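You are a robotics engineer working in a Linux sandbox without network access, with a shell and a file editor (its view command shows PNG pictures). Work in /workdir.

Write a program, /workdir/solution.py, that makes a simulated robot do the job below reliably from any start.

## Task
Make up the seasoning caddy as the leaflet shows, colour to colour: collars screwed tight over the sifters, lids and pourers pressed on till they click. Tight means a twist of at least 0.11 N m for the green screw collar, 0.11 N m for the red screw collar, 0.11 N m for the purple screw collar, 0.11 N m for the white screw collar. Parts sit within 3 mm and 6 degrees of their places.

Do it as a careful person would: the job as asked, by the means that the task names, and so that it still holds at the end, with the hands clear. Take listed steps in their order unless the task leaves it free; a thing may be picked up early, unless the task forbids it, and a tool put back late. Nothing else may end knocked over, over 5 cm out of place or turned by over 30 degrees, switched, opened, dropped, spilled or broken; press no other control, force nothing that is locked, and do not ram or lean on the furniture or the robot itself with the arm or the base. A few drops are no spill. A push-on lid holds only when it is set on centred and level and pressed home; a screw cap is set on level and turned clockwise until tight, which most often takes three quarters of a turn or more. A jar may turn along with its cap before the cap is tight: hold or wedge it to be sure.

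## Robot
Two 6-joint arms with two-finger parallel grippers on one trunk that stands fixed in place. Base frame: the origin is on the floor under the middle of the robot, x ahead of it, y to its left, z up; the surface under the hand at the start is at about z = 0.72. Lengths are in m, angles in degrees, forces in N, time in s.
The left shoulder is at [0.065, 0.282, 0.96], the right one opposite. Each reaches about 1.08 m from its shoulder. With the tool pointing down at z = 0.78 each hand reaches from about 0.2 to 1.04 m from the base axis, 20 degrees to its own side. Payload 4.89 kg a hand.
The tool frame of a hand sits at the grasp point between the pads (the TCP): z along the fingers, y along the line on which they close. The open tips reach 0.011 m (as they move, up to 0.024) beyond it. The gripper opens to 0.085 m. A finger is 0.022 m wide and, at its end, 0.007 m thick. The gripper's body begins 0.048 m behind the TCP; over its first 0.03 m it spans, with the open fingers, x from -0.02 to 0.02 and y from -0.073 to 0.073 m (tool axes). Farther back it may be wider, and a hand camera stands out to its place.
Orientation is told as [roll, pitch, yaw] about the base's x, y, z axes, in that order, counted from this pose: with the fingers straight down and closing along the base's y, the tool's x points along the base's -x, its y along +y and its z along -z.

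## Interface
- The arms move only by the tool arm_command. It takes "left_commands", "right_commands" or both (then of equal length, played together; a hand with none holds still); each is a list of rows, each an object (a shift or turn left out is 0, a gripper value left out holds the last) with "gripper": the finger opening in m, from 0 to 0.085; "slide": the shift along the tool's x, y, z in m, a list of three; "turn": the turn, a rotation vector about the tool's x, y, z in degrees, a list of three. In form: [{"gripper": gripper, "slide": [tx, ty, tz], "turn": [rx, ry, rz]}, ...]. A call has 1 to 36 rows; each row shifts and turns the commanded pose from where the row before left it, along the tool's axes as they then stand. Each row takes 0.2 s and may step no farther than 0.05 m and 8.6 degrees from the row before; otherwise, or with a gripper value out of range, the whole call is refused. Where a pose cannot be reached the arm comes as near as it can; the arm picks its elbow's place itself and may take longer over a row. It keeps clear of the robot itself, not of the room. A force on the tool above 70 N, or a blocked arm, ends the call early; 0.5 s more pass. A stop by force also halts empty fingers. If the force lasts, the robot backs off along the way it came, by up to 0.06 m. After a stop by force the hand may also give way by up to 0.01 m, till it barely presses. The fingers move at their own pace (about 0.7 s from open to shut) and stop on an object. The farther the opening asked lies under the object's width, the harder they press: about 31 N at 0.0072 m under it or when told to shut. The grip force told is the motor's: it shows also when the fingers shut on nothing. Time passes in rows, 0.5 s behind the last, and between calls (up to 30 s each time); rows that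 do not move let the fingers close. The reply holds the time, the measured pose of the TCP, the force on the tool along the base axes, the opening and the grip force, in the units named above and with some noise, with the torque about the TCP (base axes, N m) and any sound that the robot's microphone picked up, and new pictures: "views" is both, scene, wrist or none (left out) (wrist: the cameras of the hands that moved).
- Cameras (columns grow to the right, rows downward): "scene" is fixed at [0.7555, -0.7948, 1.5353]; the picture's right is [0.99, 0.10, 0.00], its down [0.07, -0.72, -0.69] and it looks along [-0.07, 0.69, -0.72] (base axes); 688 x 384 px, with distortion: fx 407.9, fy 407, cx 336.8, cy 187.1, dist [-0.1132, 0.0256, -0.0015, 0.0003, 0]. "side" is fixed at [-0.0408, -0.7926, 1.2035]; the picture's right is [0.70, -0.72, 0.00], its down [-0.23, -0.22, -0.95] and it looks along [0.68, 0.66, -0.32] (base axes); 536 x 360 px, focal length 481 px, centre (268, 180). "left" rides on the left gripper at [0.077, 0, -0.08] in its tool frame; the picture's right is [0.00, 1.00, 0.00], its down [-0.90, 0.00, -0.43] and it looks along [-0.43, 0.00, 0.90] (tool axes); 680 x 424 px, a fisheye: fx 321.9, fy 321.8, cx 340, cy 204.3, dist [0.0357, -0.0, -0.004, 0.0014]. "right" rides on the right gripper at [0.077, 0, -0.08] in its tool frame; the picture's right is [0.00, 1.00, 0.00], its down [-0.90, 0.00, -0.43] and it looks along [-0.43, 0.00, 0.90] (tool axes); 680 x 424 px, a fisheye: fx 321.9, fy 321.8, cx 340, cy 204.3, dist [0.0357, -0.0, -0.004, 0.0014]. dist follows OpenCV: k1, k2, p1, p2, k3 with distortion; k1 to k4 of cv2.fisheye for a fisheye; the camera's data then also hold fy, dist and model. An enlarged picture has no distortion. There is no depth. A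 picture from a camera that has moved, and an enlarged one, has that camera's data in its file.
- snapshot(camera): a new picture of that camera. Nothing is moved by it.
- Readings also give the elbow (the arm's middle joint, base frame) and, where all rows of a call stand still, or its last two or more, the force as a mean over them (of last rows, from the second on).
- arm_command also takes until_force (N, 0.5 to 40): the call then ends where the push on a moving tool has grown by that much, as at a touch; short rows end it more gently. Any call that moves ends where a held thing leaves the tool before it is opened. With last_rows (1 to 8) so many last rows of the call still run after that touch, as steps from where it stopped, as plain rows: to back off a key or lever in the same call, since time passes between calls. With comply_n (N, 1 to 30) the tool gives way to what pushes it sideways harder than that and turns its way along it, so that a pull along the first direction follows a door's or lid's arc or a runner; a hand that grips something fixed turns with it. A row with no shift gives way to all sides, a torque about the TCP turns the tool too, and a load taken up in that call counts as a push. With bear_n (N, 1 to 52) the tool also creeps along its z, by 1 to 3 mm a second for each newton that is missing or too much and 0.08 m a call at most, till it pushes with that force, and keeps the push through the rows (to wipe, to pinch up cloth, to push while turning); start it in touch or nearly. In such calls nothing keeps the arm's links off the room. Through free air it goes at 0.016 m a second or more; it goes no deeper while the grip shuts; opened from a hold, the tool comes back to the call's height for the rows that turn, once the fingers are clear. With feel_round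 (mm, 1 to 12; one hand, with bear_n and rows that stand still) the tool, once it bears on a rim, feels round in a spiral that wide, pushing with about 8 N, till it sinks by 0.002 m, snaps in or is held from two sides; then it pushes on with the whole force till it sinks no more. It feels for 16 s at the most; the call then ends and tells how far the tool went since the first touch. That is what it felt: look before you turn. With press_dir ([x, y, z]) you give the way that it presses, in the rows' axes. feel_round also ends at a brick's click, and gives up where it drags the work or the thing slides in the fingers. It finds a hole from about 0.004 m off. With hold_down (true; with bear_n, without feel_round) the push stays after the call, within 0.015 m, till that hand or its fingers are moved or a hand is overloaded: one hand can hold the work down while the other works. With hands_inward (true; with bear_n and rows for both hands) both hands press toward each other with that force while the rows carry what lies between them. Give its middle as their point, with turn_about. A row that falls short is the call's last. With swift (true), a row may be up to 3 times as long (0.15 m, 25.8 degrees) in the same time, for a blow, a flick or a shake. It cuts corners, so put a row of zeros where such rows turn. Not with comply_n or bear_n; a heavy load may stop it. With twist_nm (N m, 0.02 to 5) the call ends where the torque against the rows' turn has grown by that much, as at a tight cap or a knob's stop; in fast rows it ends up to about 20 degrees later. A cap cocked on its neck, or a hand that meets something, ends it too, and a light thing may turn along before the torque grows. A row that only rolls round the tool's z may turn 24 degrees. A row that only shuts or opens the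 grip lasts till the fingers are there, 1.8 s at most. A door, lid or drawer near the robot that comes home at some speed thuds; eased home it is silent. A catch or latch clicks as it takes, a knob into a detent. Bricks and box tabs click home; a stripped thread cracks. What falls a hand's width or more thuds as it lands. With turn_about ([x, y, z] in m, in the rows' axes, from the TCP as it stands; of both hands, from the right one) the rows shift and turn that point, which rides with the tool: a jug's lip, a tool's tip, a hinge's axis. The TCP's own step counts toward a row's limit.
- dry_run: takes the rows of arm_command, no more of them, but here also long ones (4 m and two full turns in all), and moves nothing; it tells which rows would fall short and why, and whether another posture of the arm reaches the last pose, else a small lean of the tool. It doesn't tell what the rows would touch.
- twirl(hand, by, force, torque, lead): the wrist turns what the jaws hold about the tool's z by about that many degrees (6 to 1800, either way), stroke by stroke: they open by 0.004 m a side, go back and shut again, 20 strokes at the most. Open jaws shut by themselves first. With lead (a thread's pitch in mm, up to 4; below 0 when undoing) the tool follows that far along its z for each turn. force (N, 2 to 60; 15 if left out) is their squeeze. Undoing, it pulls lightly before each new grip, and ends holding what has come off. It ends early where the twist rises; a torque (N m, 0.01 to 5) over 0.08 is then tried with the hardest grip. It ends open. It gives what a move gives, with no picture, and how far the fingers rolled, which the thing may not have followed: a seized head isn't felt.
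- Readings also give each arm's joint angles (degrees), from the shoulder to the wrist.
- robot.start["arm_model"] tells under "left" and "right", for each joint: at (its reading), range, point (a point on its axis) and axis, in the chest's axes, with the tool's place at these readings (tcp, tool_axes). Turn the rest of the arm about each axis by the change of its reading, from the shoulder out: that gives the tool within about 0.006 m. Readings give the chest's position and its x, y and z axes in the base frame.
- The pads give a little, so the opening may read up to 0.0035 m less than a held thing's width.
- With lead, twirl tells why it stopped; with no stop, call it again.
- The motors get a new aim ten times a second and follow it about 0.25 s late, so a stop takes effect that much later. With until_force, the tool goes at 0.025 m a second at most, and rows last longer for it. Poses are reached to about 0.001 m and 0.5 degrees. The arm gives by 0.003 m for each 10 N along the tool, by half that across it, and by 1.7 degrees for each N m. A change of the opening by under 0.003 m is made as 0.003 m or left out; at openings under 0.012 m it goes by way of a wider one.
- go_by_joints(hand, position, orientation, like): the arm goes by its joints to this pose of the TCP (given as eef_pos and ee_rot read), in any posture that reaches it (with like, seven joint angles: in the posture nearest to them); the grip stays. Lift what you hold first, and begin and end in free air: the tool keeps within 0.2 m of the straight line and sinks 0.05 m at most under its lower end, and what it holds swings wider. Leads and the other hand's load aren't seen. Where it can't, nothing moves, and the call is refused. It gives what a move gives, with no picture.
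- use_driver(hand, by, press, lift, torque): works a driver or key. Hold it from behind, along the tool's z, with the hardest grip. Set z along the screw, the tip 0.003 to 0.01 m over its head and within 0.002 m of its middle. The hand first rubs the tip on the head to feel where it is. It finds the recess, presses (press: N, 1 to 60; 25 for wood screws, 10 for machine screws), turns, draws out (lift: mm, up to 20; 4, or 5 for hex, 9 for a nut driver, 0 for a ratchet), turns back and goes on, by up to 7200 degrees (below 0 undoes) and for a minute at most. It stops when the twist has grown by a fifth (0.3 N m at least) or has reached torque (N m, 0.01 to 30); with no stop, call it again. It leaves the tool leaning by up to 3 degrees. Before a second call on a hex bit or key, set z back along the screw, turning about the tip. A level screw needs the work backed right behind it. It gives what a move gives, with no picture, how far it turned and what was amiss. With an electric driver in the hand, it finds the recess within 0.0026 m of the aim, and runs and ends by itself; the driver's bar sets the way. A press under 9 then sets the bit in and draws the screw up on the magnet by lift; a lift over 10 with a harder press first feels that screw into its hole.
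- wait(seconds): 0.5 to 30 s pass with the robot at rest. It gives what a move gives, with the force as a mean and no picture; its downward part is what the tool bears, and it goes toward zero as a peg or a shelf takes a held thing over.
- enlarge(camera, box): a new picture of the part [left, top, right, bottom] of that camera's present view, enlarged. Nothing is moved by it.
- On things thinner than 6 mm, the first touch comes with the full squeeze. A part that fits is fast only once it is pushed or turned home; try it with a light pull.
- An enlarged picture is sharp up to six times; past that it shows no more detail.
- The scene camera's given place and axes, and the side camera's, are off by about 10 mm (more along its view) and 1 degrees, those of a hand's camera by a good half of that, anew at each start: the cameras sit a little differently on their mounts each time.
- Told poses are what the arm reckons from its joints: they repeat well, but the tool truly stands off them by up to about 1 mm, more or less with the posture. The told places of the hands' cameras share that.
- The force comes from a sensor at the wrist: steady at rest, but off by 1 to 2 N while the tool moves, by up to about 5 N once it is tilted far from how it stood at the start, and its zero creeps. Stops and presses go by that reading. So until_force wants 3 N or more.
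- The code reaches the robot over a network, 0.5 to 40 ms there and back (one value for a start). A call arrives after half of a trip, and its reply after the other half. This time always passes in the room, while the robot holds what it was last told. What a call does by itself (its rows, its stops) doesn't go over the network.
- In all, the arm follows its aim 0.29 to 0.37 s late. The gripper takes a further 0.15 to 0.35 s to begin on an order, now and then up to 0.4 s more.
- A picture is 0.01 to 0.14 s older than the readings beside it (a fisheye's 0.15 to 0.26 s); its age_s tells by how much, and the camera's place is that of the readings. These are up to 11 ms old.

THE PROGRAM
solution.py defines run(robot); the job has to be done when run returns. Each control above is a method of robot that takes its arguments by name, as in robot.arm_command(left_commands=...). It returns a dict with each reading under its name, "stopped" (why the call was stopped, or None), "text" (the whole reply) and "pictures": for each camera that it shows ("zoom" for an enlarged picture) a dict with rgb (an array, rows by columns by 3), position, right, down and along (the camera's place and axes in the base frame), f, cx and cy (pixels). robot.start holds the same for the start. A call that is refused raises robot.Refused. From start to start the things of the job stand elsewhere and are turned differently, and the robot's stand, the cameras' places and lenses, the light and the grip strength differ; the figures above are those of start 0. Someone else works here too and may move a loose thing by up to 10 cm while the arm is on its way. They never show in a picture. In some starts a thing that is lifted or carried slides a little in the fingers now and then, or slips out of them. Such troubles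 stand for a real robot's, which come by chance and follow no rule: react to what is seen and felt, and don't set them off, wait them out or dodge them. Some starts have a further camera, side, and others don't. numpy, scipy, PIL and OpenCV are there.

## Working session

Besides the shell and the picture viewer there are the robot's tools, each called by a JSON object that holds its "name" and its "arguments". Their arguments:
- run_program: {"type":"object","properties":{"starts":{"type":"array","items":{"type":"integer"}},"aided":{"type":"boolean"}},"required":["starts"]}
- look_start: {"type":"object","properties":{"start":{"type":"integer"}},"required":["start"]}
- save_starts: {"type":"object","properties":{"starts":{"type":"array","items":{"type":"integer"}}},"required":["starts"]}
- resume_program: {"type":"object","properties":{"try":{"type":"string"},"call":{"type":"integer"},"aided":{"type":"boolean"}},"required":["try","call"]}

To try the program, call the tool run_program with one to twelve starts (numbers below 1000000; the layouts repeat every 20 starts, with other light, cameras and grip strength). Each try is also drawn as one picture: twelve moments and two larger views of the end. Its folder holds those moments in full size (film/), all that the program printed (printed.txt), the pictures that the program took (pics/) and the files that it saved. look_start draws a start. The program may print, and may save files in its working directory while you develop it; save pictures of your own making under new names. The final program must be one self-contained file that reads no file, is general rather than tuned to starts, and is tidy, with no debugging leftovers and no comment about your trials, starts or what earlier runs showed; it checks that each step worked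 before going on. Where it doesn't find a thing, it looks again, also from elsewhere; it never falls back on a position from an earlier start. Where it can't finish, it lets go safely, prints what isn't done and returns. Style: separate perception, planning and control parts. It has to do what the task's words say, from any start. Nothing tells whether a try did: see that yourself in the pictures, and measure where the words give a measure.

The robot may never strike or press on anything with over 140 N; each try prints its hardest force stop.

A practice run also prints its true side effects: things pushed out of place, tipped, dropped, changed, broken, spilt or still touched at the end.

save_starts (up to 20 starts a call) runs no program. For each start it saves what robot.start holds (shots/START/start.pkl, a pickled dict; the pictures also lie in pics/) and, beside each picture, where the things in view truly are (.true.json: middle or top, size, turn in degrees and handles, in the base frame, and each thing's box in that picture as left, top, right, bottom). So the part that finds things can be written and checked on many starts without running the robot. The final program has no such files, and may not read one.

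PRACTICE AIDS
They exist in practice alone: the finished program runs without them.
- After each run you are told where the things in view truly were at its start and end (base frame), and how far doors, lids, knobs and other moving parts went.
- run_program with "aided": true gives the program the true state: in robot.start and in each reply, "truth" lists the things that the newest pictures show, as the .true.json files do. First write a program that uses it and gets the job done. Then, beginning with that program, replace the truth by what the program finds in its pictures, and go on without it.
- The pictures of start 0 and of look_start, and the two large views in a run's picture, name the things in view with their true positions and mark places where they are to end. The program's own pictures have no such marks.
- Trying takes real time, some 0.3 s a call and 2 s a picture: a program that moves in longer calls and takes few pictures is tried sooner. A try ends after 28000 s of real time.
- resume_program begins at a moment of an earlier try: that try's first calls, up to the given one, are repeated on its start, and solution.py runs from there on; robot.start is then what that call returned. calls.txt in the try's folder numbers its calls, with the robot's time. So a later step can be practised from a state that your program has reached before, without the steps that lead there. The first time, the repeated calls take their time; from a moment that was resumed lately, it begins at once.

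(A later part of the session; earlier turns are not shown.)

```bash
cd /workdir; cat src/00_head.py src/10_things.py src/20_views.py
```

```text
"""Makes up the seasoning caddy in the leaflet's order.

Jars go into their pockets, then come sifters, screw collars and lids, then the cruets and their pourers.
The file has five parts: what the things look like, perception, planning, control, and the job itself.
Lengths are in metres and angles in radians unless a name or a robot call says otherwise.
"""
import copy
import itertools
from dataclasses import dataclass, field

import cv2
import numpy as np
from scipy.optimize import least_squares, linear_sum_assignment
from scipy.spatial.transform import Rotation

# ======================================================================================================================
# The things
# ======================================================================================================================

TABLE = 0.72
UP = np.array([0.0, 0.0, 1.0])
WORK_AREA = (0.18, -0.70, 1.02, 0.42)  # least x, least y, greatest x, greatest y

CADDY_HALF = (0.131, 0.089)
CADDY_HEIGHT = 0.038
POCKET_PITCH = (0.082, 0.041)
POCKET_HALF = 0.0253
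POCKET_FLOOR = 0.008
TAG_ROW = 0.0785
TAG_HALF = (0.028, 0.007)
POCKETS = {"purple": (-1, 1), "brown": (0, 1), "white": (1, 1), "green": (-1, -1), "yellow": (0, -1), "red": (1, -1)}

LEAFLET_HALF_WIDTH = 0.21
LEAFLET_HEIGHT = 0.27
LEAFLET_LEAN = np.radians(30)
LEAFLET_DEPTH = 0.19  # from its lower edge to the wall that it stands against

SHAKER_COLOURS = ("white", "purple", "red", "green")
CRUET_COLOURS = ("brown", "yellow")
PAINT = {"white": (225, 225, 222), "purple": (105, 58, 150), "red": (200, 48, 42), "green": (52, 130, 66),
         "yellow": (226, 192, 45), "brown": (135, 84, 50), "oak": (180, 125, 75), "grey": (130, 130, 130)}


@dataclass(frozen=True)
class Shape:
    """A kind of part as it stands upright, measured from the middle of its foot.

    A contour is (square or not, height, half width, side); side 1 shows only toward the camera, 0 shows all round.
    """
    height: float
    radius: float
    contours: tuple
    colours: tuple
    square: bool = False


SHAPES = {
    "jar": Shape(0.086, 0.024, ((False, 0.086, 0.0159, 0), (False, 0.086, 0.0189, 0), (True, 0.0616, 0.02175, 0),
                                (True, 0.053, 0.0242, 1), (True, 0.034, 0.0242, 1)), SHAKER_COLOURS, True),
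    "cruet": Shape(0.126, 0.024, ((False, 0.126, 0.00745, 0), (False, 0.126, 0.0105, 0), (True, 0.079, 0.02175, 0),
                                  (True, 0.059, 0.0242, 1), (True, 0.037, 0.0242, 1)), CRUET_COLOURS, True),
    "sifter": Shape(0.011, 0.019, ((False, 0.011, 0.0187, 0),), ("grey",)),
    "collar": Shape(0.022, 0.0235, ((False, 0.022, 0.0145, 0), (False, 0.022, 0.0173, 0), (False, 0.016, 0.023, 0),
                                    (False, 0.0, 0.0235, 1)), SHAKER_COLOURS),
    "lid": Shape(0.011, 0.0215, ((False, 0.011, 0.0209, 0), (False, 0.0, 0.0215, 1)), SHAKER_COLOURS),
    "pourer": Shape(0.0485, 0.014, ((False, 0.0202, 0.0118, 0), (False, 0.0177, 0.014, 0), (False, 0.0, 0.014, 1)),
                    CRUET_COLOURS),
}
POURER_CAP = 0.0202


def unit(v):
    return v / np.linalg.norm(v, axis=-1, keepdims=True)


def turn(axis, angle):
    """The rotation matrix about an axis, given by its letter or as a unit vector."""
    axis = np.eye(3)["xyz".index(axis)] if isinstance(axis, str) else axis
    return Rotation.from_rotvec(axis * angle).as_matrix()


def wrap(angle, period=2 * np.pi):
    return (angle + period / 2) % period - period / 2


@dataclass
class Pose:
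    p: np.ndarray
    R: np.ndarray = field(default_factory=lambda: np.eye(3))

    @staticmethod
    def flat(x, y, z=TABLE, yaw=0.0):
        return Pose(np.array([x, y, z], float), turn("z", yaw))

    @property
    def yaw(self):
        return np.arctan2(-self.R[0, 1], self.R[1, 1])

    def __matmul__(self, other):
        return Pose(self.p + self.R @ other.p, self.R @ other.R)

    def inverse(self):
        return Pose(-self.R.T @ self.p, self.R.T)

    def to_world(self, points):
        return np.asarray(points) @ self.R.T + self.p

    def to_local(self, points):
        return (np.asarray(points) - self.p) @ self.R

    def shifted(self, shift):
        return Pose(self.p + shift, self.R)

    def nudged(self, step):
        """Shifted by step[:3] and turned by step[3:], both along its own axes."""
        return self @ Pose(np.asarray(step[:3], float), Rotation.from_rotvec(step[3:6]).as_matrix())


@dataclass(eq=False)
class Thing:
    kind: str
    colour: str
    pose: Pose
    score: float = 0.0

    @property
    def shape(self):
        return SHAPES[self.kind]

    @property
    def lying(self):
        return self.pose.R[2, 2] < 0.5

    @property
    def middle(self):
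        return self.pose.to_world(UP * (POURER_CAP if self.kind == "pourer" else self.shape.height) / 2)

    def __str__(self):
        return self.kind if self.kind == "sifter" else f"{self.colour} {self.kind}"


def lying_pose(x, y, heading):
    """The pose of a pourer on its side with its cap's middle at x, y and its spout toward the heading."""
    R = turn("z", heading) @ turn("y", np.pi / 2)
    return Pose(np.array([x, y, TABLE + SHAPES["pourer"].radius]) - R[:, 2] * POURER_CAP / 2, R)


def pocket_pose(caddy, colour):
    column, row = POCKETS[colour]
    return caddy @ Pose(np.array([column * POCKET_PITCH[0], row * POCKET_PITCH[1], POCKET_FLOOR]))


def hand_boxes(opening):
    """The hand as boxes (low corner, high corner) in the tool frame; the first four are the fingers."""
    half = opening / 2
    tip = fingertip(opening)
    right = [((-0.011, half, tip - 0.032), (0.011, half + 0.009, tip)),
             ((-0.014, half - 0.004, tip - 0.052), (0.014, half + 0.024, tip - 0.032)),
             ((-0.020, 0.0, -0.095), (0.020, max(half + 0.032, 0.066), tip - 0.048))]
    boxes = []
    for low, high in right:
        boxes += [(low, high), ((low[0], -high[1], low[2]), (high[0], -low[1], high[2]))]
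    boxes += [((-0.056, -0.040, -0.21), (0.040, 0.040, -0.075)), ((0.040, -0.016, -0.125), (0.102, 0.016, -0.075))]
    return np.array(boxes)


def fingertip(opening):
    """How far the fingertips reach beyond the TCP: their linkage carries them forward as they close."""
    return np.sqrt(0.0575 ** 2 - (opening / 2 - 0.0057) ** 2) - 0.033


# ======================================================================================================================
# Perception: pictures and edge fitting
# ======================================================================================================================

class View:
    """An enlarged picture of a hand's camera, with the camera's pose and a mask of what the fingers hide."""

    def __init__(self, picture, hand, tool, opening):
        self.hand, self.tool, self.opening = hand, tool, opening
        self.rgb = picture["rgb"]
        self.focus, self.centre = picture["f"], np.array([picture["cx"], picture["cy"]])
        axes = np.array([picture["right"], picture["down"], picture["along"]], float).T
        self.told = Pose(np.array(picture["position"], float), axes)
        self.camera = self.told
        self.smooth = cv2.GaussianBlur(self.rgb.astype(np.float32), (0, 0), 1.2)
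        self.clear = self.finger_mask(0.010)

    def mounted(self, error):
        """This view with its camera moved on its mount by a shift and a turn along the tool's axes."""
        view = copy.copy(self)
        R = self.tool.R
        view.camera = Pose(self.told.p + R @ error[:3], Rotation.from_rotvec(R @ error[3:]).as_matrix() @ self.told.R)
        return view

    def calibrated(self, error):
        view = self.mounted(error)
        view.clear = view.finger_mask(0.0008)
        return view

    def finger_mask(self, margin):
        mask = np.ones(self.rgb.shape[:2], np.uint8)
        for low, high in hand_boxes(self.opening)[:4]:
            corners = np.array(list(itertools.product(*zip(low - margin, high + margin))))
            hull = cv2.convexHull(self.project(self.tool.to_world(corners)).clip(-2e4, 2e4).astype(np.int32))
            cv2.fillConvexPoly(mask, hull, 0)
        mask[:3] = mask[-3:] = mask[:, :3] = mask[:, -3:] = 0
        return mask

    def project(self, points):
        local = self.camera.to_local(points)
        return self.focus * local[..., :2] / np.maximum(local[..., 2:], 1e-3) + self.centre

    def rays(self, pixels):
        slope = (np.asarray(pixels) - self.centre) / self.focus
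        return unit(np.concatenate([slope, np.ones_like(slope[..., :1])], -1) @ self.camera.R.T)

    def colours(self, pixels):
        return cv2.remap(self.smooth, pixels.astype(np.float32), None, cv2.INTER_LINEAR, None, cv2.BORDER_REPLICATE)

    def sees(self, pixels):
        return cv2.remap(self.clear, pixels.astype(np.float32), None, cv2.INTER_NEAREST) > 0

    def pixels_per_metre(self, point):
        return self.focus / self.camera.to_local(point)[2]


@dataclass
class Edges:
    """Points on the edges of a model, their directions, and how much each one counts."""
    points: np.ndarray
    tangents: np.ndarray
    weights: np.ndarray

    @staticmethod
    def joined(parts):
        return Edges(*(np.concatenate([getattr(part, name) for part in parts])
                       for name in ("points", "tangents", "weights")))

    def placed(self, pose):
        return Edges(pose.to_world(self.points), self.tangents @ pose.R.T, self.weights)


def line_edges(start, end, count):
    start, end = np.asarray(start, float), np.asarray(end, float)
    return Edges(np.linspace(start, end, count), np.tile(unit(end - start), (count, 1)), np.ones(count))


def rectangle_edges(middle, half_x, half_y, corner, count):
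    sides = []
    for sign in (-1, 1):
        sides.append(line_edges((corner - half_x, sign * half_y, 0), (half_x - corner, sign * half_y, 0), count))
        sides.append(line_edges((sign * half_x, corner - half_y, 0), (sign * half_x, half_y - corner, 0), count))
    return Edges.joined(sides).placed(Pose(np.asarray(middle, float)))


def contour_edges(square, height, half):
    if square:
        return rectangle_edges(UP * height, half, half, 0.006, 14)
    angles = np.linspace(0, 2 * np.pi, 56, endpoint=False)
    outward = np.stack([np.cos(angles), np.sin(angles), 0 * angles], 1)
    return Edges(outward * half + UP * height, np.cross(UP, outward), np.ones(len(angles)))


def flank_edges(eye, low, high, low_radius, high_radius):
    """The two outlines of a cone about the z axis, as seen from the eye."""
    lines = []
    for sign in (-1, 1):
        spread = np.arccos(min(1.0, low_radius / np.hypot(eye[0], eye[1])))
        angle = np.arctan2(eye[1], eye[0]) + sign * spread
        outward = np.array([np.cos(angle), np.sin(angle), 0])
        lines.append(line_edges(outward * low_radius + UP * low, outward * high_radius + UP * high, 14))
    return Edges.joined(lines)


def part_edges(kind, pose, view, above=-1.0):
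    """The edges of a part that a view can show; contours lower than `above` are taken as hidden."""
    eye = pose.to_local(view.camera.p)
    parts = []
    for square, height, half, side in SHAPES[kind].contours:
        if height < above:
            continue
        edges = contour_edges(square, height, half)
        outward = np.cross(edges.tangents, UP)
        outward *= np.sign((outward * edges.points).sum(1))[:, None]
        facing = (unit(eye - edges.points) * outward).sum(1) > 0.08
        end_on = eye[2] < height if side else eye[2] > height
        edges.weights = 1.0 * (facing | end_on)
        parts.append(edges)
    if kind == "pourer":
        parts += [flank_edges(eye, 0.002, 0.016, 0.014, 0.014), flank_edges(eye, 0.028, 0.047, 0.0037, 0.0022)]
    return Edges.joined(parts).placed(pose)


def caddy_edges():
    tags = [rectangle_edges((column * POCKET_PITCH[0], row * TAG_ROW, CADDY_HEIGHT + 0.0004), *TAG_HALF, 0.002, 9)
            for column, row in POCKETS.values()]
    return Edges.joined(tags + [rectangle_edges(UP * CADDY_HEIGHT, *CADDY_HALF, 0.004, 24)])


def nearest_edges(view, edges, reach):
    """Searches across each projected model edge. Returns the picture's edge points, their normals and weights."""
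    pixels = view.project(edges.points)
    along = unit(view.project(edges.points + 1e-4 * edges.tangents) - pixels + 1e-9)
    across = along[:, ::-1] * (1, -1)
    offsets = np.arange(-round(reach) - 2, round(reach) + 3.0)
    line = pixels[:, None] + offsets[:, None] * across[:, None]
    profile = sum(view.colours(line + step * along[:, None]) for step in (-2.5, 0, 2.5)) / 3
    slope = np.linalg.norm(profile[:, 2:] - profile[:, :-2], axis=2)
    before, here, after, offsets = slope[:, :-2], slope[:, 1:-1], slope[:, 2:], offsets[2:-2]
    peaks = here * (here >= before) * (here >= after)
    best = np.argmax(np.sqrt(peaks) * np.exp(-(offsets / reach) ** 2), axis=1)
    a, b, c, peak = (values[np.arange(len(best)), best] for values in (before, here, after, peaks))
    shift = offsets[best] + np.clip(0.5 * (a - c) / np.minimum(a - 2 * b + c, -1e-6), -0.5, 0.5)
    found = pixels + shift[:, None] * across
    counts = edges.weights * (view.sees(pixels[None]) & view.sees(found[None]))[0]
    return found, across, counts * peak ** 2 / (peak ** 2 + 16), counts


def align(scene, spreads, reaches):
    """Finds the parameters, near zero by their spreads, at which the model's edges lie on the pictures' edges.

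    scene(parameters) gives pairs of a view and the edges in it. The reaches, in metres, narrow the search step by
    step. Also returns the share of the model's visible edges that the pictures bear out.
    """
    spreads = np.asarray(spreads, float)
    free = np.flatnonzero(spreads)
    x = np.zeros(len(spreads))
    for reach in reaches:
        pairs = scene(x)
        scales = [view.pixels_per_metre(edges.points.mean(0)) for view, edges in pairs]
        spans = [float(np.clip(reach * scale, 2, 60)) for scale in scales]
        found, across, weights, counts = map(np.concatenate, zip(*(
            nearest_edges(view, edges, span) for (view, edges), span in zip(pairs, spans))))
        spans = np.repeat(spans, [len(edges.points) for _, edges in pairs])

        def gaps(parameters):
            pixels = np.concatenate([view.project(edges.points) for view, edges in scene(parameters)])
            return ((pixels - found) * across).sum(1) / (0.3 * spans)

        gap = gaps(x)
        slopes = np.stack([(gaps(x + 0.01 * step) - gap) / 0.01 for step in np.diag(spreads)[free]], 1)
        step = np.zeros(len(free))
        for _ in range(6):
            trust = weights / (1 + (gap + slopes @ step) ** 2)
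            step = -np.linalg.solve(slopes.T @ (trust[:, None] * slopes) + np.eye(len(free)),
                                    slopes.T @ (trust * gap) + x[free] / spreads[free])
        x[free] += step * spreads[free]
    borne_out = weights * (abs(gap + slopes @ step) < 1.5)
    return x, borne_out.sum() / max(counts.sum(), 30)
```

```bash
cd /workdir; cat src/30_caddy.py src/40_detect.py
```

```text
# ======================================================================================================================
# Perception: the table as seen from above
# ======================================================================================================================

class Plan:
    """A grid over a part of the table on which pictures are laid out; columns run along x and rows along y."""

    def __init__(self, area, step):
        self.origin, self.step = np.array(area[:2], float), step
        xs, ys = (np.arange(area[i], area[i + 2], step, dtype=np.float32) for i in (0, 1))
        self.x, self.y = np.meshgrid(xs, ys)

    def layers(self, views, height):
        """For each view: the window of the grid that it covers, its picture there at this height, and where it holds."""
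        for view in views:
            side = len(view.rgb)
            rays = view.rays(np.array([[0, 0], [side, 0], [0, side], [side, side]]))
            drop = view.camera.p[2] - TABLE - height
            corners = view.camera.p[:2] + rays[:, :2] * (drop / np.maximum(-rays[:, 2:], 0.2))
            low = np.maximum((corners.min(0) - self.origin) / self.step, 0).astype(int)
            high = np.minimum((corners.max(0) - self.origin) / self.step, self.x.shape[::-1]).astype(int)
            if (high - low).min() < 8:
                continue
            window = np.s_[low[1]:high[1], low[0]:high[0]]
            x, y = self.x[window], self.y[window]
            pixels = view.project(np.dstack([x, y, np.full_like(x, TABLE + height)]))
            steep = np.hypot(x - view.camera.p[0], y - view.camera.p[1]) < 1.15 * drop
            yield window, view.colours(pixels), view.sees(pixels) & steep

    def mean(self, views, height, measure):
        """The mean over the views of measure(picture), and the number of views behind each cell."""
        total, count = None, np.zeros(self.x.shape, np.float32)
        for window, picture, valid in self.layers(views, height):
            values = measure(picture)
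            if total is None:
                total = np.zeros(self.x.shape + values.shape[2:], np.float32)
            total[window] += values * valid[..., None]
            count[window] += valid
        return total / np.maximum(count, 1)[..., None], count

    def place(self, row, column):
        return float(self.x[row, column]), float(self.y[row, column])


def around(point, reach):
    return point[0] - reach, point[1] - reach, point[0] + reach, point[1] + reach


def tint(rgb):
    """Redness, yellowness and lightness on a log scale, so that the first two hardly change with the light."""
    red, green, blue = np.moveaxis(np.log(np.asarray(rgb, np.float32) + 12), -1, 0)
    return np.stack([red - green, (red + green) / 2 - blue, (red + green + blue) / 3], -1)


def table_tint(view):
    """The tint of the greyest half of a picture, which carries the camera's colour cast."""
    tints = tint(view.smooth[::8, ::8]).reshape(-1, 3)
    chroma = np.hypot(tints[:, 0], tints[:, 1])
    return np.median(tints[chroma <= np.median(chroma)], axis=0)


def caddy_template(yaw, step):
    """The caddy's tints from above with a rim of table round it, and the mask of that patch."""
    grid = np.arange(-round(0.17 / step), round(0.17 / step) + 1) * step
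    x, y, _ = np.moveaxis(np.dstack([*np.meshgrid(grid, grid), np.zeros((len(grid),) * 2)]) @ turn("z", yaw), -1, 0)
    picture = np.full(x.shape + (3,), PAINT["grey"], np.float32)
    picture[(abs(x) < CADDY_HALF[0]) & (abs(y) < CADDY_HALF[1])] = PAINT["oak"]
    for colour, (column, row) in POCKETS.items():
        aside = abs(x - column * POCKET_PITCH[0])
        picture[(aside < POCKET_HALF) & (abs(y - row * POCKET_PITCH[1]) < POCKET_HALF)] = 0.5 * np.array(PAINT[colour])
        picture[(aside < TAG_HALF[0]) & (abs(y - row * TAG_ROW) < TAG_HALF[1])] = PAINT[colour]
    mask = (abs(x) < CADDY_HALF[0] + 0.012) & (abs(y) < CADDY_HALF[1] + 0.012)
    tints = tint(picture)
    tints = (tints - tints[mask].mean(0)) * mask[..., None] * (1, 1, 0.5)
    return (tints / np.linalg.norm(tints)).astype(np.float32), mask.astype(np.float32)


def match_caddy(views, area, yaws, step):
    """The caddy's rough pose by its colours, and the correlation of the match."""
    plan = Plan(area, step)
    tints, count = plan.mean(views, CADDY_HEIGHT, tint)
    tints = (tints - np.median(tints[count > 0], axis=0)) * (count > 0)[..., None] * np.float32((1, 1, 0.5))
    best = (-1.0, None)
    for yaw in yaws:
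        template, mask = caddy_template(yaw, step)
        product = sum(cv2.filter2D(tints[..., c], -1, template[..., c], borderType=0) for c in range(3))
        sums = cv2.filter2D(tints, -1, mask, borderType=0)
        power = cv2.filter2D((tints ** 2).sum(2), -1, mask, borderType=0) - (sums ** 2).sum(2) / mask.sum()
        score = product / np.sqrt(np.maximum(power, 0.02 * mask.sum()))
        cell = np.unravel_index(score.argmax(), score.shape)
        if score[cell] > best[0]:
            best = (float(score[cell]), Pose.flat(*plan.place(*cell), yaw=yaw))
    return best[1], best[0]


def search_caddy(views):
    rough, _ = match_caddy(views, WORK_AREA, np.radians(np.arange(0, 360, 6)), 0.004)
    return match_caddy(views, around(rough.p, 0.19), rough.yaw + np.radians(np.arange(-5, 6)), 0.002)


def fit_caddy(views, guess):
    """The caddy's exact pose from the edges of its top and its name tags."""
    edges = caddy_edges()
    step, quality = align(lambda x: [(view, edges.placed(guess.nudged(x))) for view in views],
                          (0.005, 0.005, 0, 0, 0, 0.03), (0.004, 0.003, 0.002, 0.001, 0.001))
    return guess.nudged(step), quality


def calibrate(full_views, other_views, caddy):
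    """Finds how each hand's camera sits on its mount from views of the caddy; the full views show all of it.

    Returns the mounts' errors by hand, the caddy's pose and the quality of the fit.
    """
    hands = sorted({view.hand for view in full_views})
    spreads = np.array([0.02, 0.02, 0, 0, 0, 0.05] + [0.005, 0.005, 0.005, 0.01, 0.01, 0.01] * len(hands))
    edges = caddy_edges()

    def scene(x, views):
        placed = edges.placed(caddy.nudged(x[:6]))
        errors = dict(zip(hands, x[6:].reshape(-1, 6)))
        return [(view.mounted(errors[view.hand]), placed) for view in views]

    seen = []
    for view in full_views:
        rough, _ = match_caddy([view], around(caddy.p, 0.19), caddy.yaw + np.radians(np.arange(-3, 4)), 0.002)
        seen.append(view.project(edges.placed(fit_caddy([view], rough)[0]).points[::16]))

    def misfit(scaled):
        pairs = scene(scaled * spreads, full_views)
        gaps = [view.project(placed.points[::16]) - pixels for (view, placed), pixels in zip(pairs, seen)]
        return np.concatenate([np.ravel(gaps) / 4, scaled])

    x = least_squares(misfit, np.zeros(len(spreads)), loss="soft_l1").x * spreads
    for views in (full_views, full_views + other_views):
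        step, quality = align(lambda step: scene(x + step, views), spreads, (0.004, 0.003, 0.002, 0.0015, 0.0015))
        x = x + step
    return dict(zip(hands, x[6:].reshape(-1, 6))), caddy.nudged(x[:6]), quality


# ======================================================================================================================
# Perception: finding the parts
# ======================================================================================================================

def edge_field(picture):
    """Sharp edges as (cos, sin) of twice their normal's angle and a strength, all between -1 and 1."""
    logs = np.log(picture + 20)
    along_x, along_y = (cv2.Sobel(logs, -1, *order, scale=1 / 8) for order in ((1, 0), (0, 1)))
    xx, yy, xy = ((a * b) @ np.ones(3, np.float32) for a, b in ((along_x,) * 2, (along_y,) * 2, (along_x, along_y)))
    power = xx + yy
    floor = 0.0012 + 0.7 * cv2.GaussianBlur(power, (0, 0), 3)
    return np.dstack([xx - yy, 2 * xy, power]) / (power + floor)[..., None]


def outline_match(edge_map, edges, step):
    """How well the edges, taken as flat, lie on the edge field when they are put at each cell."""
    size = int(np.abs(edges.points[:, :2]).max() / step) + 3
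    angles = 2 * np.arctan2(edges.tangents[:, 0], -edges.tangents[:, 1])
    columns, rows = np.round(edges.points[:, :2] / step + size).astype(int).T
    score = 0
    for channel, values in enumerate((np.cos(angles), np.sin(angles))):
        kernel = np.zeros((2 * size + 1,) * 2, np.float32)
        np.add.at(kernel, (rows, columns), values / len(values))
        score = score + cv2.filter2D(edge_map[..., channel], -1, kernel, borderType=0)
    return score


def peaks(score, least, spacing):
    tops = (score >= least) & (score == cv2.dilate(score, np.ones((spacing, spacing))))
    return sorted(zip(*np.nonzero(tops)), key=lambda cell: -score[cell])


def propose(views, area, kinds):
    """Rough poses at which the outlines of these kinds of part show at their heights."""
    plan = Plan(area, 0.001)
    fields = {}

    def match(height, edges):
        if height not in fields:
            fields[height] = plan.mean(views, height, edge_field)[0]
        return outline_match(fields[height], edges, plan.step)

    def best_turn(height, edges, angles):
        scores = np.stack([match(height, edges.placed(Pose.flat(0, 0, 0, angle))) for angle in angles])
        return scores.max(0), angles[scores.argmax(0)]

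    proposals = []
    for kind in kinds:
        shape = SHAPES[kind]
        tops = [contour[:3] for contour in shape.contours if not contour[3]]
        score = np.mean([match(contour[1], contour_edges(*contour)) for contour in tops if not contour[0]], axis=0)
        yaws = np.zeros_like(score)
        if shape.square:
            fill, yaws = best_turn(tops[-1][1], contour_edges(*tops[-1]), np.radians(np.arange(0, 90, 6)))
            score = 0.6 * fill + 0.4 * score
        proposals += [Thing(kind, "", Pose.flat(*plan.place(*cell), yaw=yaws[cell]), score[cell])
                      for cell in peaks(score, 0.2, 21)[:30]]
    if "pourer" in kinds:
        radius = SHAPES["pourer"].radius
        outline = [rectangle_edges((0, 0, 0), POURER_CAP / 2, radius, 0.002, 12)]
        outline += [line_edges((0.017, side * 0.0037, 0), (0.037, side * 0.0022, 0), 10) for side in (-1, 1)]
        score, headings = best_turn(radius, Edges.joined(outline), np.radians(np.arange(0, 360, 10)))
        yellowness = cv2.blur(plan.mean(views, radius, tint)[0][..., 1], (13, 13))
        score = score * (yellowness > np.median(yellowness) + 0.3)
        proposals += [Thing("pourer", "", lying_pose(*plan.place(*cell), headings[cell]), score[cell])
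                      for cell in peaks(score, 0.17, 21)[:20]]
    return proposals


def best_views(views, point, count):
    """The views that show a point most nearly from above, with room round it."""
    ring = point + 0.025 * np.array([[0, 0, 0], [1, 0, 0], [-1, 0, 0], [0, 1, 0], [0, -1, 0]])
    showing = [view for view in views if view.sees(view.project(ring)[None]).all()]
    return sorted(showing, key=lambda view: np.linalg.norm(view.camera.p - point))[:count]


def fit_on_table(thing, views, reaches=(0.003, 0.002, 0.0015, 0.001)):
    """The thing slid and turned on its support until its edges fit the views, with the fit's quality as its score."""
    middle = thing.middle

    def pose(x):
        R = turn("z", x[2])
        return Pose(middle + (x[0], x[1], 0) + R @ (thing.pose.p - middle), R @ thing.pose.R)

    spreads = (0.005, 0.005, 0.1 * (thing.shape.square or thing.lying))
    x, quality = align(lambda x: [(view, part_edges(thing.kind, pose(x), view)) for view in views], spreads, reaches)
    return Thing(thing.kind, thing.colour, pose(x), quality)


def paint_points(thing, view):
    """Points on a part, in the world, where the view shows its colour."""
    eye = thing.pose.to_local(view.camera.p)
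    if thing.shape.square:
        bands = [contour_edges(True, height, 0.0242) for height in np.linspace(0.038, 0.051, 5)]
    elif thing.kind == "pourer":
        bands = [contour_edges(False, height, 0.014) for height in np.linspace(0.003, 0.015, 5)]
    else:
        rings = {"collar": ((0.022, 0.016), (0.016, 0.021)), "sifter": ((0.011, 0.0155), (0.011, 0.0165)),
                 "lid": ((0.011, 0.004), (0.011, 0.0115), (0.011, 0.017))}[thing.kind]
        return thing.pose.to_world(np.concatenate([contour_edges(False, *ring).points for ring in rings]))
    band = Edges.joined(bands)
    outward = np.cross(band.tangents, UP)
    outward *= np.sign((outward * band.points).sum(1))[:, None]
    return thing.pose.to_world(band.points[(unit(eye - band.points) * outward).sum(1) > 0.15])


def paint_of(thing, views):
    """A part's tint against the table's, and how much its lightness varies from point to point."""
    samples, spreads = [], []
    for view in views:
        pixels = view.project(paint_points(thing, view))[None]
        if pixels.size and view.sees(pixels).sum() > 20:
            tints = tint(view.colours(pixels)[view.sees(pixels)]) - table_tint(view)
            samples.append(tints)
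            spreads.append(np.diff(np.percentile(tints[:, 2], (10, 90)))[0])
    if not samples:
        return np.full(3, np.nan), np.nan
    return np.median(np.concatenate(samples), axis=0), np.median(spreads)


def ring_lightness(thing, view, radius):
    """The lightness round a circle in the plane of a part's top."""
    points = thing.pose.to_world(contour_edges(False, thing.shape.height, radius).points)
    return tint(view.colours(view.project(points)[None]))[0, :, 2]


def sieve_signature(thing, views):
    """How strongly the lightness goes up and down twelve times round the sifter's outer ring of holes."""
    return np.max([abs(np.fft.rfft(ring_lightness(thing, view, 0.0115))[12]) / 28 for view in views])


def colour_name(paint, choices):
    """Which of the colours a tint is, or None."""
    chroma, hue = np.hypot(paint[0], paint[1]), np.arctan2(paint[1], paint[0])
    if "white" in choices and chroma < 0.17:
        return "white" if paint[2] > -0.1 else None
    gaps = {name: abs(wrap(hue - np.arctan2(*tint(PAINT[name])[1::-1]))) for name in choices if name != "white"}
    name = min(gaps, key=gaps.get)
    return name if chroma > 0.12 and gaps[name] < np.radians(28) else None


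def identify(thing, views):
    """Names the colour of a fitted part; None where the pictures do not show such a part after all."""
    paint, spread = paint_of(thing, views)
    if np.isnan(spread):
        return None
    if thing.kind in ("sifter", "lid", "collar"):
        if (sieve_signature(thing, views) > 0.09 and np.hypot(*paint[:2]) < 0.17) != (thing.kind == "sifter"):
            return None
    if thing.kind == "sifter":
        return "grey"
    if thing.kind == "lid" and spread > 0.22:
        return None
    if thing.kind == "collar":
        middle = np.array([tint(view.colours(view.project(thing.pose.to_world([[UP * 0.022]]))))[0, 0] - table_tint(view)
                           for view in views])
        if np.median(np.linalg.norm(middle - paint, axis=1)) < 0.3:
            return None
    if thing.kind == "pourer" and np.hypot(*paint[:2]) < 0.35:
        return None
    return colour_name(paint, thing.shape.colours)


def detect(views, area, kinds, ruled_out):
    """The parts of these kinds on the table within the area, surest first. ruled_out(point) bars a place."""
    found = []
    for guess in propose(views, area, kinds):
        showing = best_views(views, guess.middle, 5)
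        if not showing or ruled_out(guess.middle):
            continue
        thing = fit_on_table(guess, showing)
        thing.colour = identify(thing, showing) if thing.score > 0.35 else None
        thing.score += guess.score
        if thing.colour and thing.score > 0.7:
            found.append(thing)
    kept = []
    for thing in sorted(found, key=lambda thing: -thing.score):
        if all(np.hypot(*(thing.middle - other.middle)[:2]) > 0.9 * (thing.shape.radius + other.shape.radius)
               for other in kept):
            kept.append(thing)
    return kept


def find_leaflet(views, caddy):
    """The middle of the leaflet's lower edge, with x toward its back: a long step up to white, with print behind."""
    def step_up(picture):
        light = tint(picture)[..., 2:]
        return np.clip(np.roll(light, -2, 1) - np.roll(light, 3, 1), 0, 0.4)

    plan = Plan(WORK_AREA, 0.002)
    printed = cv2.blur(plan.mean(views, 0.03, edge_field)[0][..., 2], (25, 1))
    evidence = plan.mean(views, 0.004, step_up)[0][..., 0] * np.minimum(np.roll(printed, -22, 1), 0.2)
    evidence *= plan.x > caddy.p[0] + CADDY_HALF[1]
    best = (0.0, None)
    along = np.arange(-135, 136)
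    for yaw in np.radians(np.arange(-20, 20.1, 0.5)):
        kernel = np.zeros((len(along),) * 2, np.float32)
        rows, columns = (np.round(along * factor).astype(int) + 135 for factor in (np.cos(yaw), -np.sin(yaw)))
        kernel[rows, columns] = np.where(abs(along) * plan.step < LEAFLET_HALF_WIDTH, 1, -1)
        score = cv2.filter2D(evidence, -1, kernel, borderType=0)
        cell = np.unravel_index(score.argmax(), score.shape)
        if score[cell] > best[0]:
            best = (score[cell], Pose.flat(*plan.place(*cell), yaw=yaw))
    return best[1]


def bare_table(views, area):
    """A plan of the area, and for each cell how far it is from anything that is not seen as smooth table."""
    plan = Plan(area, 0.002)
    edges, count = plan.mean(views, 0.005, edge_field)
    busy = (cv2.blur(edges[..., 2], (3, 3)) > 0.22) | (count == 0)
    busy[[0, -1]] = busy[:, [0, -1]] = True
    return plan, cv2.distanceTransform((~busy).astype(np.uint8), cv2.DIST_L2, 5) * plan.step


def fit_in_hand(thing, grip, view):
    """How a held part sits in the tool frame, sought near how it sat before, and the quality of the fit."""
    pivot = Pose(grip.to_world(UP * np.clip(grip.to_local(np.zeros(3))[2], 0, thing.shape.height)))
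    about_pivot = pivot.inverse() @ grip

    def fit(start, reaches):
        def held(x):
            return pivot.nudged(start + x) @ about_pivot

        x, quality = align(lambda x: [(view, part_edges(thing.kind, view.tool @ held(x), view))],
                           (0.003, 0.001, 0.003, 0.01, 0.05, 0.01 * thing.shape.square), reaches)
        return held(x), quality

    best = fit(np.zeros(6), (0.002, 0.0015, 0.001, 0.0007, 0.0005))
    if best[1] < 0.6:
        for along, down, tilt in itertools.product((0, -0.004, 0.004), (0, 0.004, 0.009, -0.004), (0, -0.15, 0.15)):
            other = fit(np.array([along, 0, down, 0, tilt, 0]), (0.003, 0.002, 0.0015, 0.001, 0.0007, 0.0005))
            best = other if other[1] > best[1] + 0.04 else best
    return best
```

```bash
cd /workdir; cat src/50_plan.py; cat dev/xlib.py dev/sol.py dev/mont.py; cat solution.py | tail -60
```

```text
# ======================================================================================================================
# Planning: reach, clearance, grasps and paths
# ======================================================================================================================

POINTING_DOWN = np.diag([-1.0, 1.0, -1.0])
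CAMERA_IN_TOOL = np.array([0.077, 0.0, -0.08])


def hand_pose(position, yaw, pitch=0.0):
    """The tool pointing down, leant by pitch about its closing axis, then turned by yaw."""
    return Pose(np.asarray(position, float), turn("z", yaw) @ turn("y", pitch) @ POINTING_DOWN)


class Kinematics:
    """One arm's joint chain, built from the robot's own model."""

    def __init__(self, model, chest):
        used = [i for i, axis in enumerate(model["axis"]) if np.linalg.norm(axis) > 0.5]
        self.used = used
        self.axes = unit(np.array(model["axis"])[used] @ chest.R.T)
        self.points = chest.to_world(np.array(model["point"])[used])
        self.home = np.radians(model["at"])[used]
        self.limits = np.radians(model["range"])[used].T
        self.tool = chest @ Pose(np.array(model["tcp"]), Rotation.from_matrix(np.array(model["tool_axes"]).T).as_matrix())
        self.base = self.points[0]
        self.home_bearing = self.bearing(self.tool.p)

    def bearing(self, point):
        return np.arctan2(point[1] - self.base[1], point[0] - self.base[0])

    def forward(self, joints):
        """The tool's pose, and a point on each joint's axis with that axis."""
        turns = Rotation.from_rotvec(self.axes * (joints - self.home)[:, None]).as_matrix()
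        frame, points, axes = Pose(np.zeros(3)), [], []
        for R, point, axis in zip(turns, self.points, self.axes):
            points.append(frame.to_world(point))
            axes.append(frame.R @ axis)
            frame = frame @ Pose(point - R @ point, R)
        return frame @ self.tool, np.array(points), np.array(axes)

    def solve(self, pose):
        """Joint angles well inside their ranges that put the tool at the pose, in the arm's usual posture, or None."""
        joints = self.home.copy()
        swing = self.bearing(pose.p) - self.home_bearing
        joints[0] += swing * self.axes[0, 2]
        joints[-1] += wrap(pose.yaw - self.tool.yaw - swing) * np.sign(self.axes[-1, 2])
        for _ in range(25):
            tool, points, axes = self.forward(joints)
            error = np.concatenate([pose.p - tool.p, 0.3 * Rotation.from_matrix(pose.R @ tool.R.T).as_rotvec()])
            if np.linalg.norm(error) < 3e-4:
                joints[-1] = wrap(joints[-1])
                margin = np.radians([10, 8, 16, 10, 10, 8])
                inside = (joints > self.limits[0] + margin).all() and (joints < self.limits[1] - margin).all()
                return joints if inside and np.sin(joints[4]) * np.sin(self.home[4]) > 0.4 else None
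            slopes = np.vstack([np.cross(axes, tool.p - points).T, 0.3 * axes.T])
            step = slopes.T @ np.linalg.solve(slopes @ slopes.T + 1e-4 * np.eye(6), error)
            joints += step * min(1.0, 0.4 / abs(step).max())
        return None

    def wrist_yaw(self, pose):
        """The tool's yaw, counted so that going from one such yaw to another keeps the last joint in its range."""
        reach = np.linalg.norm((pose.p - self.base)[:2])
        offset = self.axes[1] @ (self.tool.p - self.base)
        middle = self.bearing(pose.p) - np.arcsin(np.clip(offset / reach, -1, 1))
        return middle + wrap(pose.yaw - middle)

    def link_points(self, joints):
        """Points along the middle of the forearm and the wrist."""
        points = self.forward(joints)[1]
        return np.concatenate([np.linspace(points[i], points[i + 1], 6) for i in (2, 3, 4)])


def hand_points(opening):
    """Points all over the hand's surface, in the tool frame."""
    clouds = []
    for index, (low, high) in enumerate(hand_boxes(opening)):
        spacing = 0.006 if index < 4 else 0.014
        counts = np.ceil((high - low) / spacing).astype(int) + 1
        cells = np.array(list(itertools.product(*map(range, counts))))
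        clouds.append(low + (high - low) * cells[((cells == 0) | (cells == counts - 1)).any(1)] / (counts - 1))
    return np.concatenate(clouds)


def outline_points(thing, grip):
    """Points round a held part, in the tool frame."""
    shape = thing.shape
    rings = [contour_edges(False, height, shape.radius * (1.35 if shape.square else 1)).points[::4]
             for height in np.linspace(0, shape.height, 4)]
    return grip.to_world(np.concatenate(rings))


class Scene:
    """What is known to be where: the caddy with the parts seated in it, the loose parts and the leaflet."""

    def __init__(self, caddy, leaflet):
        self.caddy, self.leaflet = caddy, leaflet
        self.loose = []
        self.seated = {}  # (kind, colour of the pocket) -> pose in the caddy's frame
        self.bare = None

    def seated_thing(self, kind, colour):
        return Thing(kind, colour if kind != "sifter" else "grey", self.caddy @ self.seated[kind, colour])

    def ruled_out(self, point):
        """Whether no loose part can lie there."""
        depth, aside, _ = self.leaflet.to_local(point)
        return (depth > LEAFLET_DEPTH or (depth > 0 and abs(aside) < LEAFLET_HALF_WIDTH)
                or (abs(self.caddy.to_local(point)[:2]) < np.add(CADDY_HALF, 0.005)).all())

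    def prisms(self, things):
        """Upright obstacles as (pose, half sizes of the core, radius round the core, top)."""
        prisms = [(self.caddy, CADDY_HALF, 0.0, TABLE + CADDY_HEIGHT)]
        for thing in things:
            shape, pose = thing.shape, thing.pose
            top = pose.p[2] + shape.height
            if thing.lying:
                flat = Pose.flat(*thing.middle[:2], yaw=np.arctan2(pose.R[1, 2], pose.R[0, 2]))
                prisms += [(flat, (POURER_CAP / 2, shape.radius), 0.0, TABLE + 2 * shape.radius),
                           (flat.nudged((0.024, 0, 0, 0, 0, 0)), (0.012, 0), 0.004, TABLE + 0.018)]
            elif shape.square:
                prisms += [(pose, (0.02, 0.02), 0.004, top - 0.014), (pose, (0, 0), shape.contours[1][2] + 0.002, top)]
            elif thing.kind == "pourer":
                prisms += [(pose, (0, 0), shape.radius, pose.p[2] + POURER_CAP), (pose, (0, 0), 0.004, top)]
            else:
                prisms.append((pose, (0, 0), shape.radius, top))
        return prisms

    def clearance(self, points, ignored=()):
        """The least distance from the points to anything but the table, the ignored parts and the ignored pockets."""
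        things = [thing for thing in self.loose if thing not in ignored]
        things += [self.seated_thing(*key) for key in self.seated if key[1] not in ignored]
        depth, aside, height = self.leaflet.to_local(points).T
        face = height * np.sin(LEAFLET_LEAN) - depth * np.cos(LEAFLET_LEAN)
        card = np.max([face, -depth, abs(aside) - LEAFLET_HALF_WIDTH, height - LEAFLET_HEIGHT], axis=0)
        least = min(card.min() - 0.003, LEAFLET_DEPTH - depth.max())
        low, high = points.min(0), points.max(0)
        for pose, half, radius, top in self.prisms(things):
            away = np.maximum(low - pose.p, pose.p - high)[:2].max() - np.hypot(*half) - radius
            if max(away, low[2] - top) < least:
                beyond = abs(pose.to_local(points)[:, :2]) - half
                sideways = np.linalg.norm(np.maximum(beyond, 0), axis=1) + np.minimum(beyond.max(1), 0) - radius
                least = min(least, np.maximum(sideways, points[:, 2] - top).min())
        return least

    def room_for(self, chain, poses, body, ignored=()):
        """The least clearance of the body's points and the arm's links over the tool poses; -1 if out of reach."""
        least = 1.0
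        for pose in poses:
            joints = chain.solve(pose)
            if joints is None:
                return -1.0
            links = self.clearance(chain.link_points(joints), ignored) - 0.06
            least = min(least, links, self.clearance(pose.to_world(body), ignored))
        return least


def roomiest(scene, chain, poses, body, ignored, approach=(0.0, 0.025, 0.06, 0.12)):
    """Of these tool poses, each come to from above, the one with most room and an easy wrist; and that room."""
    best = (-np.inf, None, -1.0)
    for pose in poses:
        room = scene.room_for(chain, [pose.shifted(UP * rise) for rise in approach], body, ignored)
        merit = min(room, 0.012) - 0.0012 * abs(wrap(pose.yaw - chain.bearing(pose.p)))
        if merit > best[0]:
            best = (merit, pose, room)
    return best[1:]


def glide(chain, start, end):
    """A function from 0..1 to the poses between two, with the wrist turning the way that its range allows."""
    yaws = chain.wrist_yaw(start), chain.wrist_yaw(end)
    leans = [turn("z", -yaw) @ pose.R for yaw, pose in zip(yaws, (start, end))]
    change = Rotation.from_matrix(leans[0].T @ leans[1]).as_rotvec()

    def between(share):
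        R = turn("z", yaws[0] + share * (yaws[1] - yaws[0])) @ leans[0] @ Rotation.from_rotvec(share * change).as_matrix()
        return Pose(start.p + share * (end.p - start.p), R)

    return between, np.linalg.norm(end.p - start.p), abs(yaws[1] - yaws[0]) + np.linalg.norm(change)


def plan_path(scene, chain, start, end, body):
    """Poses that lead up, across and down to the end pose, no higher than it takes to clear everything."""
    best = (-np.inf, None)
    lowest = max(start.p[2], end.p[2])
    for height in [lowest] + [z for z in TABLE + np.arange(0.10, 0.41, 0.03) if z > lowest + 0.01]:
        first, last = (pose.shifted(UP * (height - pose.p[2])) for pose in (start, end))
        drawn_back = [pose.shifted((min(0, scene.leaflet.p[0] - 0.09 - pose.p[0]), 0, 0)) for pose in (first, last)]
        bow = glide(chain, first, last)[0](0.5)
        bow = bow.shifted((max(0, chain.base[0] + 0.42 - bow.p[0]), 0, 0))
        for level in ([first, last], [first, *drawn_back, last], [first, bow, last]):
            poses = []
            for a, b in zip(level, level[1:]):
                between, length, angle = glide(chain, a, b)
                poses += map(between, np.linspace(0, 1, int(max(length / 0.025, angle / 0.25)) + 2))
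            needed = min(0.02, max(scene.room_for(chain, [first, last], body) - 0.002, 0.012))
            spare = scene.room_for(chain, poses, body) - needed
            if spare > best[0]:
                best = (spare, level + [end])
            if spare >= 0:
                return best[1]
    return best[1] if best[0] > -0.01 else None


import numpy as np, cv2, pickle
from scipy.spatial.transform import Rotation as Rot, Slerp
R0=np.diag([-1.,1,-1])
def rpy(r,p,y): return Rot.from_euler('xyz',[r,p,y],degrees=True).as_matrix()@R0
CAM_P=np.array([0.077,0,-0.08])
def project(pic,P):
    P=np.asarray(P,float); d=P-pic['position']
    x,y,z=d@pic['right'],d@pic['down'],d@pic['along']
    if pic.get('model')=='fisheye':
        r=np.hypot(x,y)+1e-12; t=np.arctan2(r,z); k=pic['dist']
        td=t*(1+k[0]*t**2+k[1]*t**4+k[2]*t**6+k[3]*t**8)
        return np.stack([pic['cx']+pic['f']*td*x/r,pic['cy']+pic['fy']*td*y/r],-1)
    return np.stack([pic['cx']+pic['f']*x/z,pic['cy']+pic.get('fy',pic['f'])*y/z],-1)
def ray(pic,uv):
    uv=np.asarray(uv,float)
    x=(uv[...,0]-pic['cx'])/pic['f']; y=(uv[...,1]-pic['cy'])/pic.get('fy',pic['f'])
    if pic.get('model')=='fisheye':
        td=np.hypot(x,y)+1e-12; t=td.copy(); k=pic['dist']
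        for _ in range(10): t=td/(1+k[0]*t**2+k[1]*t**4+k[2]*t**6+k[3]*t**8)
        x,y,z=np.sin(t)*x/td,np.sin(t)*y/td,np.cos(t)
    else: z=np.ones_like(x)
    return x[...,None]*pic['right']+y[...,None]*pic['down']+z[...,None]*pic['along']
def hit(pic,uv,z):
    d=ray(pic,uv); return pic['position']+d*((z-pic['position'][2])/d[...,2])[...,None]
class X:
    def __init__(s,robot):
        s.r=robot; s.last=robot.start; s.log=[]
        s.lens={h:dict(f=321.9,fy=321.8,cx=340.,cy=204.3,dist=[0.0357,0,-0.004,0.0014],model='fisheye') for h in('left','right')}
    def pose(s,h): return np.array(s.last[h+'_eef_pos']),rpy(*s.last[h+'_ee_rot'])
    def cmd(s,h,rows,**k):
        s.last=s.r.arm_command(**{h+'_commands':rows},**k); return s.last
    def rows(s,h,p,R=None,step=0.04,turn=8.,grip=None):
        p0,Ra=s.pose(h); R=Ra if R is None else R; p=np.array(p,float)
        rv=Rot.from_matrix(Ra.T@R).as_rotvec()
        n=int(max(1,np.ceil(np.linalg.norm(p-p0)/step),np.ceil(np.degrees(np.linalg.norm(rv))/turn)))
        out=[]
        for i in range(n):
            Ri=Ra@Rot.from_rotvec(rv*i/n).as_matrix()
            row={'slide':(Ri.T@(p-p0)/n).tolist(),'turn':np.degrees(rv/n).tolist()}
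            if grip is not None: row['gripper']=grip
            out.append(row)
        return out
    def move(s,h,p,R=None,step=0.04,turn=8.,grip=None,**k):
        rows=s.rows(h,p,R,step,turn,grip)
        for i in range(0,len(rows),36):
            s.cmd(h,rows[i:i+36],**k)
            if s.last['stopped']: print('STOPPED',s.last['stopped']); break
        return s.last
    def grip(s,h,w):
        return s.cmd(h,[{'gripper':w}])
    def cam(s,h):
        p,R=s.pose(h)
        return dict(position=p+R@CAM_P,right=R@[0,1,0],down=R@[-0.9026,0,-0.4306],along=R@[-0.4306,0,0.9026],**s.lens[h])
    def keep(s,tag,h,pic):
        s.log.append(dict(tag=tag,hand=h,pic=pic,state={k:v for k,v in s.last.items() if k not in('pictures','arm_model')}))
    def snap(s,h,tag=''):
        r=s.r.snapshot(camera=h); s.keep(tag,h,r['pictures'][h]); return r['pictures'][h]
    def zoom(s,h,P,rad,tag=''):
        c=s.cam(h); u=project(c,P); half=max(20,rad/np.linalg.norm(P-c['position'])*322)
        box=[int(max(0,u[0]-half)),int(max(0,u[1]-half)),int(min(680,u[0]+half)),int(min(424,u[1]+half))]
        r=s.r.enlarge(camera=h,box=box); s.keep(tag,h,r['pictures']['zoom']); return r['pictures']['zoom']
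    def show(s,h,tag=''):
        l=s.last; print(tag,'t',l['time_s'],l[h+'_eef_pos'],l[h+'_ee_rot'],'F',l[h+'_force'],'T',l[h+'_ft_torque'],'w',l[h+'_gripper_width'],l[h+'_finger_force'],l['stopped'])
    def say(s):
        print('   ',[t for t in s.last['text'].split('\n') if not t.startswith(('left_','right_','chest','time_s'))])
    def save(s): pickle.dump(s.log,open('log.pkl','wb'))
def ortho(pic,centre,z,half,res,yaw=0):
    n=int(2*half/res); g=(np.arange(n)-(n-1)/2)*res; A,B=np.meshgrid(g,-g)
    c,s=np.cos(np.radians(yaw)),np.sin(np.radians(yaw))
    P=np.stack([centre[0]+c*A-s*B,centre[1]+s*A+c*B,A*0+z],-1)
    u=project(pic,P).astype(np.float32)
    return cv2.remap(pic['rgb'],u[...,0],u[...,1],cv2.INTER_CUBIC)
import glob,pickle,time,sys
exec(''.join(open(f).read() for f in sorted(glob.glob('/workdir/src/*.py'))))
from mont import mont
def rpy(r,p,y): return Rotation.from_euler('xyz',[r,p,y],degrees=True).as_matrix()@np.diag([-1.,1,-1])
def load(run):
    L=pickle.load(open(run+'/log.pkl','rb'))
    return L,[View(e['pic'],e['hand'],Pose(np.array(e['state'][e['hand']+'_eef_pos']),rpy(*e['state'][e['hand']+'_ee_rot'])),e['state'][e['hand']+'_gripper_width']) for e in L]
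def overlay(v,edges,im=None,col=(0,255,255)):
    im=v.rgb.copy() if im is None else im
    u=v.project(edges.points); ok=(edges.weights>0)&v.sees(u[None])[0]
    for a in u[ok]: cv2.circle(im,tuple(np.round(a*16).astype(int)),22,col,-1,cv2.LINE_AA,4)
    return im
import sys,pickle,cv2,numpy as np
def mont(ims,cols,size,out,tags=None):
    T=[]
    for i,im in enumerate(ims):
        s=size/max(im.shape[:2]); im=cv2.resize(im,None,fx=s,fy=s,interpolation=cv2.INTER_AREA)
        t=np.zeros((size,size,3),np.uint8); t[:im.shape[0],:im.shape[1]]=im[:size,:size]
        cv2.putText(t,str(tags[i] if tags else i),(4,16),0,0.5,(255,255,0),1); T.append(t)
    while len(T)%cols: T.append(T[0]*0)
    cv2.imwrite(out,np.vstack([np.hstack(T[i:i+cols]) for i in range(0,len(T),cols)])[:,:,::-1])
if __name__=='__main__':
    L=pickle.load(open(sys.argv[1]+'/log.pkl','rb'))
    idx=eval('list(range(len(L)))['+sys.argv[2]+']') if ':' in sys.argv[2] else [int(a) for a in sys.argv[2].split(',')]
    mont([L[i]['pic']['rgb'] for i in idx],int(sys.argv[3]),int(sys.argv[4]),'v/a.png',[f"{i} {L[i]['tag']}" for i in idx])
    def pose(s,h): return np.array(s.last[h+'_eef_pos']),rpy(*s.last[h+'_ee_rot'])
    def cmd(s,h,rows,**k):
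        s.last=s.r.arm_command(**{h+'_commands':rows},**k); return s.last
    def rows(s,h,p,R=None,step=0.04,turn=8.,grip=None):
        p0,Ra=s.pose(h); R=Ra if R is None else R; p=np.array(p,float)
        rv=Rot.from_matrix(Ra.T@R).as_rotvec()
        n=int(max(1,np.ceil(np.linalg.norm(p-p0)/step),np.ceil(np.degrees(np.linalg.norm(rv))/turn)))
        out=[]
        for i in range(n):
            Ri=Ra@Rot.from_rotvec(rv*i/n).as_matrix()
            row={'slide':(Ri.T@(p-p0)/n).tolist(),'turn':np.degrees(rv/n).tolist()}
            if grip is not None: row['gripper']=grip
            out.append(row)
        return out
    def move(s,h,p,R=None,step=0.04,turn=8.,grip=None,**k):
        rows=s.rows(h,p,R,step,turn,grip)
        for i in range(0,len(rows),36):
            s.cmd(h,rows[i:i+36],**k)
            if s.last['stopped']: print('STOPPED',s.last['stopped']); break
        return s.last
    def grip(s,h,w):
        return s.cmd(h,[{'gripper':w}])
    def cam(s,h):
        p,R=s.pose(h)
        return dict(position=p+R@CAM_P,right=R@[0,1,0],down=R@[-0.9026,0,-0.4306],along=R@[-0.4306,0,0.9026],**s.lens[h])
    def keep(s,tag,h,pic):
        s.log.append(dict(tag=tag,hand=h,pic=pic,state={k:v for k,v in s.last.items() if k not in('pictures','arm_model')}))
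    def snap(s,h,tag=''):
        r=s.r.snapshot(camera=h); s.keep(tag,h,r['pictures'][h]); return r['pictures'][h]
    def zoom(s,h,P,rad,tag=''):
        c=s.cam(h); u=project(c,P); half=max(20,rad/np.linalg.norm(P-c['position'])*322)
        box=[int(max(0,u[0]-half)),int(max(0,u[1]-half)),int(min(680,u[0]+half)),int(min(424,u[1]+half))]
        r=s.r.enlarge(camera=h,box=box); s.keep(tag,h,r['pictures']['zoom']); return r['pictures']['zoom']
    def show(s,h,tag=''):
        l=s.last; print(tag,'t',l['time_s'],l[h+'_eef_pos'],l[h+'_ee_rot'],'F',l[h+'_force'],'T',l[h+'_ft_torque'],'w',l[h+'_gripper_width'],l[h+'_finger_force'],l['stopped'])
    def say(s):
        print('   ',[t for t in s.last['text'].split('\n') if not t.startswith(('left_','right_','chest','time_s'))])
    def save(s): pickle.dump(s.log,open('log.pkl','wb'))
def ortho(pic,centre,z,half,res,yaw=0):
    n=int(2*half/res); g=(np.arange(n)-(n-1)/2)*res; A,B=np.meshgrid(g,-g)
    c,s=np.cos(np.radians(yaw)),np.sin(np.radians(yaw))
    P=np.stack([centre[0]+c*A-s*B,centre[1]+s*A+c*B,A*0+z],-1)
    u=project(pic,P).astype(np.float32)
    return cv2.remap(pic['rgb'],u[...,0],u[...,1],cv2.INTER_CUBIC)
def run(robot):
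    x=X(robot)
    T=robot.start['truth']; C=np.array([t for t in T if 'caddy' in t['name']][0]['centre'])+[0,0,0.019]
    def shot(h,tag):
        r=robot.enlarge(camera=h,box=[155,0,525,230]); x.keep(tag,h,r['pictures']['zoom'])
    x.move('right',[0.44,-0.5,1.08],rpy(0,0,0))
    for p in [(0.76,0.28),(0.76,0.09),(0.44,0.09),(0.44,0.28)]:
        x.move('left',[*p,1.08],rpy(0,0,0)); x.cmd('left',[{}]); shot('left','survey')
    x.move('left',[0.35,0.55,1.08],rpy(0,0,0))
    for p in [(0.44,-0.5),(0.76,-0.5),(0.76,-0.3),(0.76,-0.1),(0.44,-0.1),(0.44,-0.3)]:
        x.move('right',[*p,1.08],rpy(0,0,0)); x.cmd('right',[{}]); shot('right','survey')
    for yaw in (-90,0,90):
        R=rpy(0,0,yaw); x.move('right',[C[0],C[1],1.0],R); x.cmd('right',[{}])
        x.zoom('right',C,0.16,'caddy')
    x.log[0]['truth']=T
    x.save()
```

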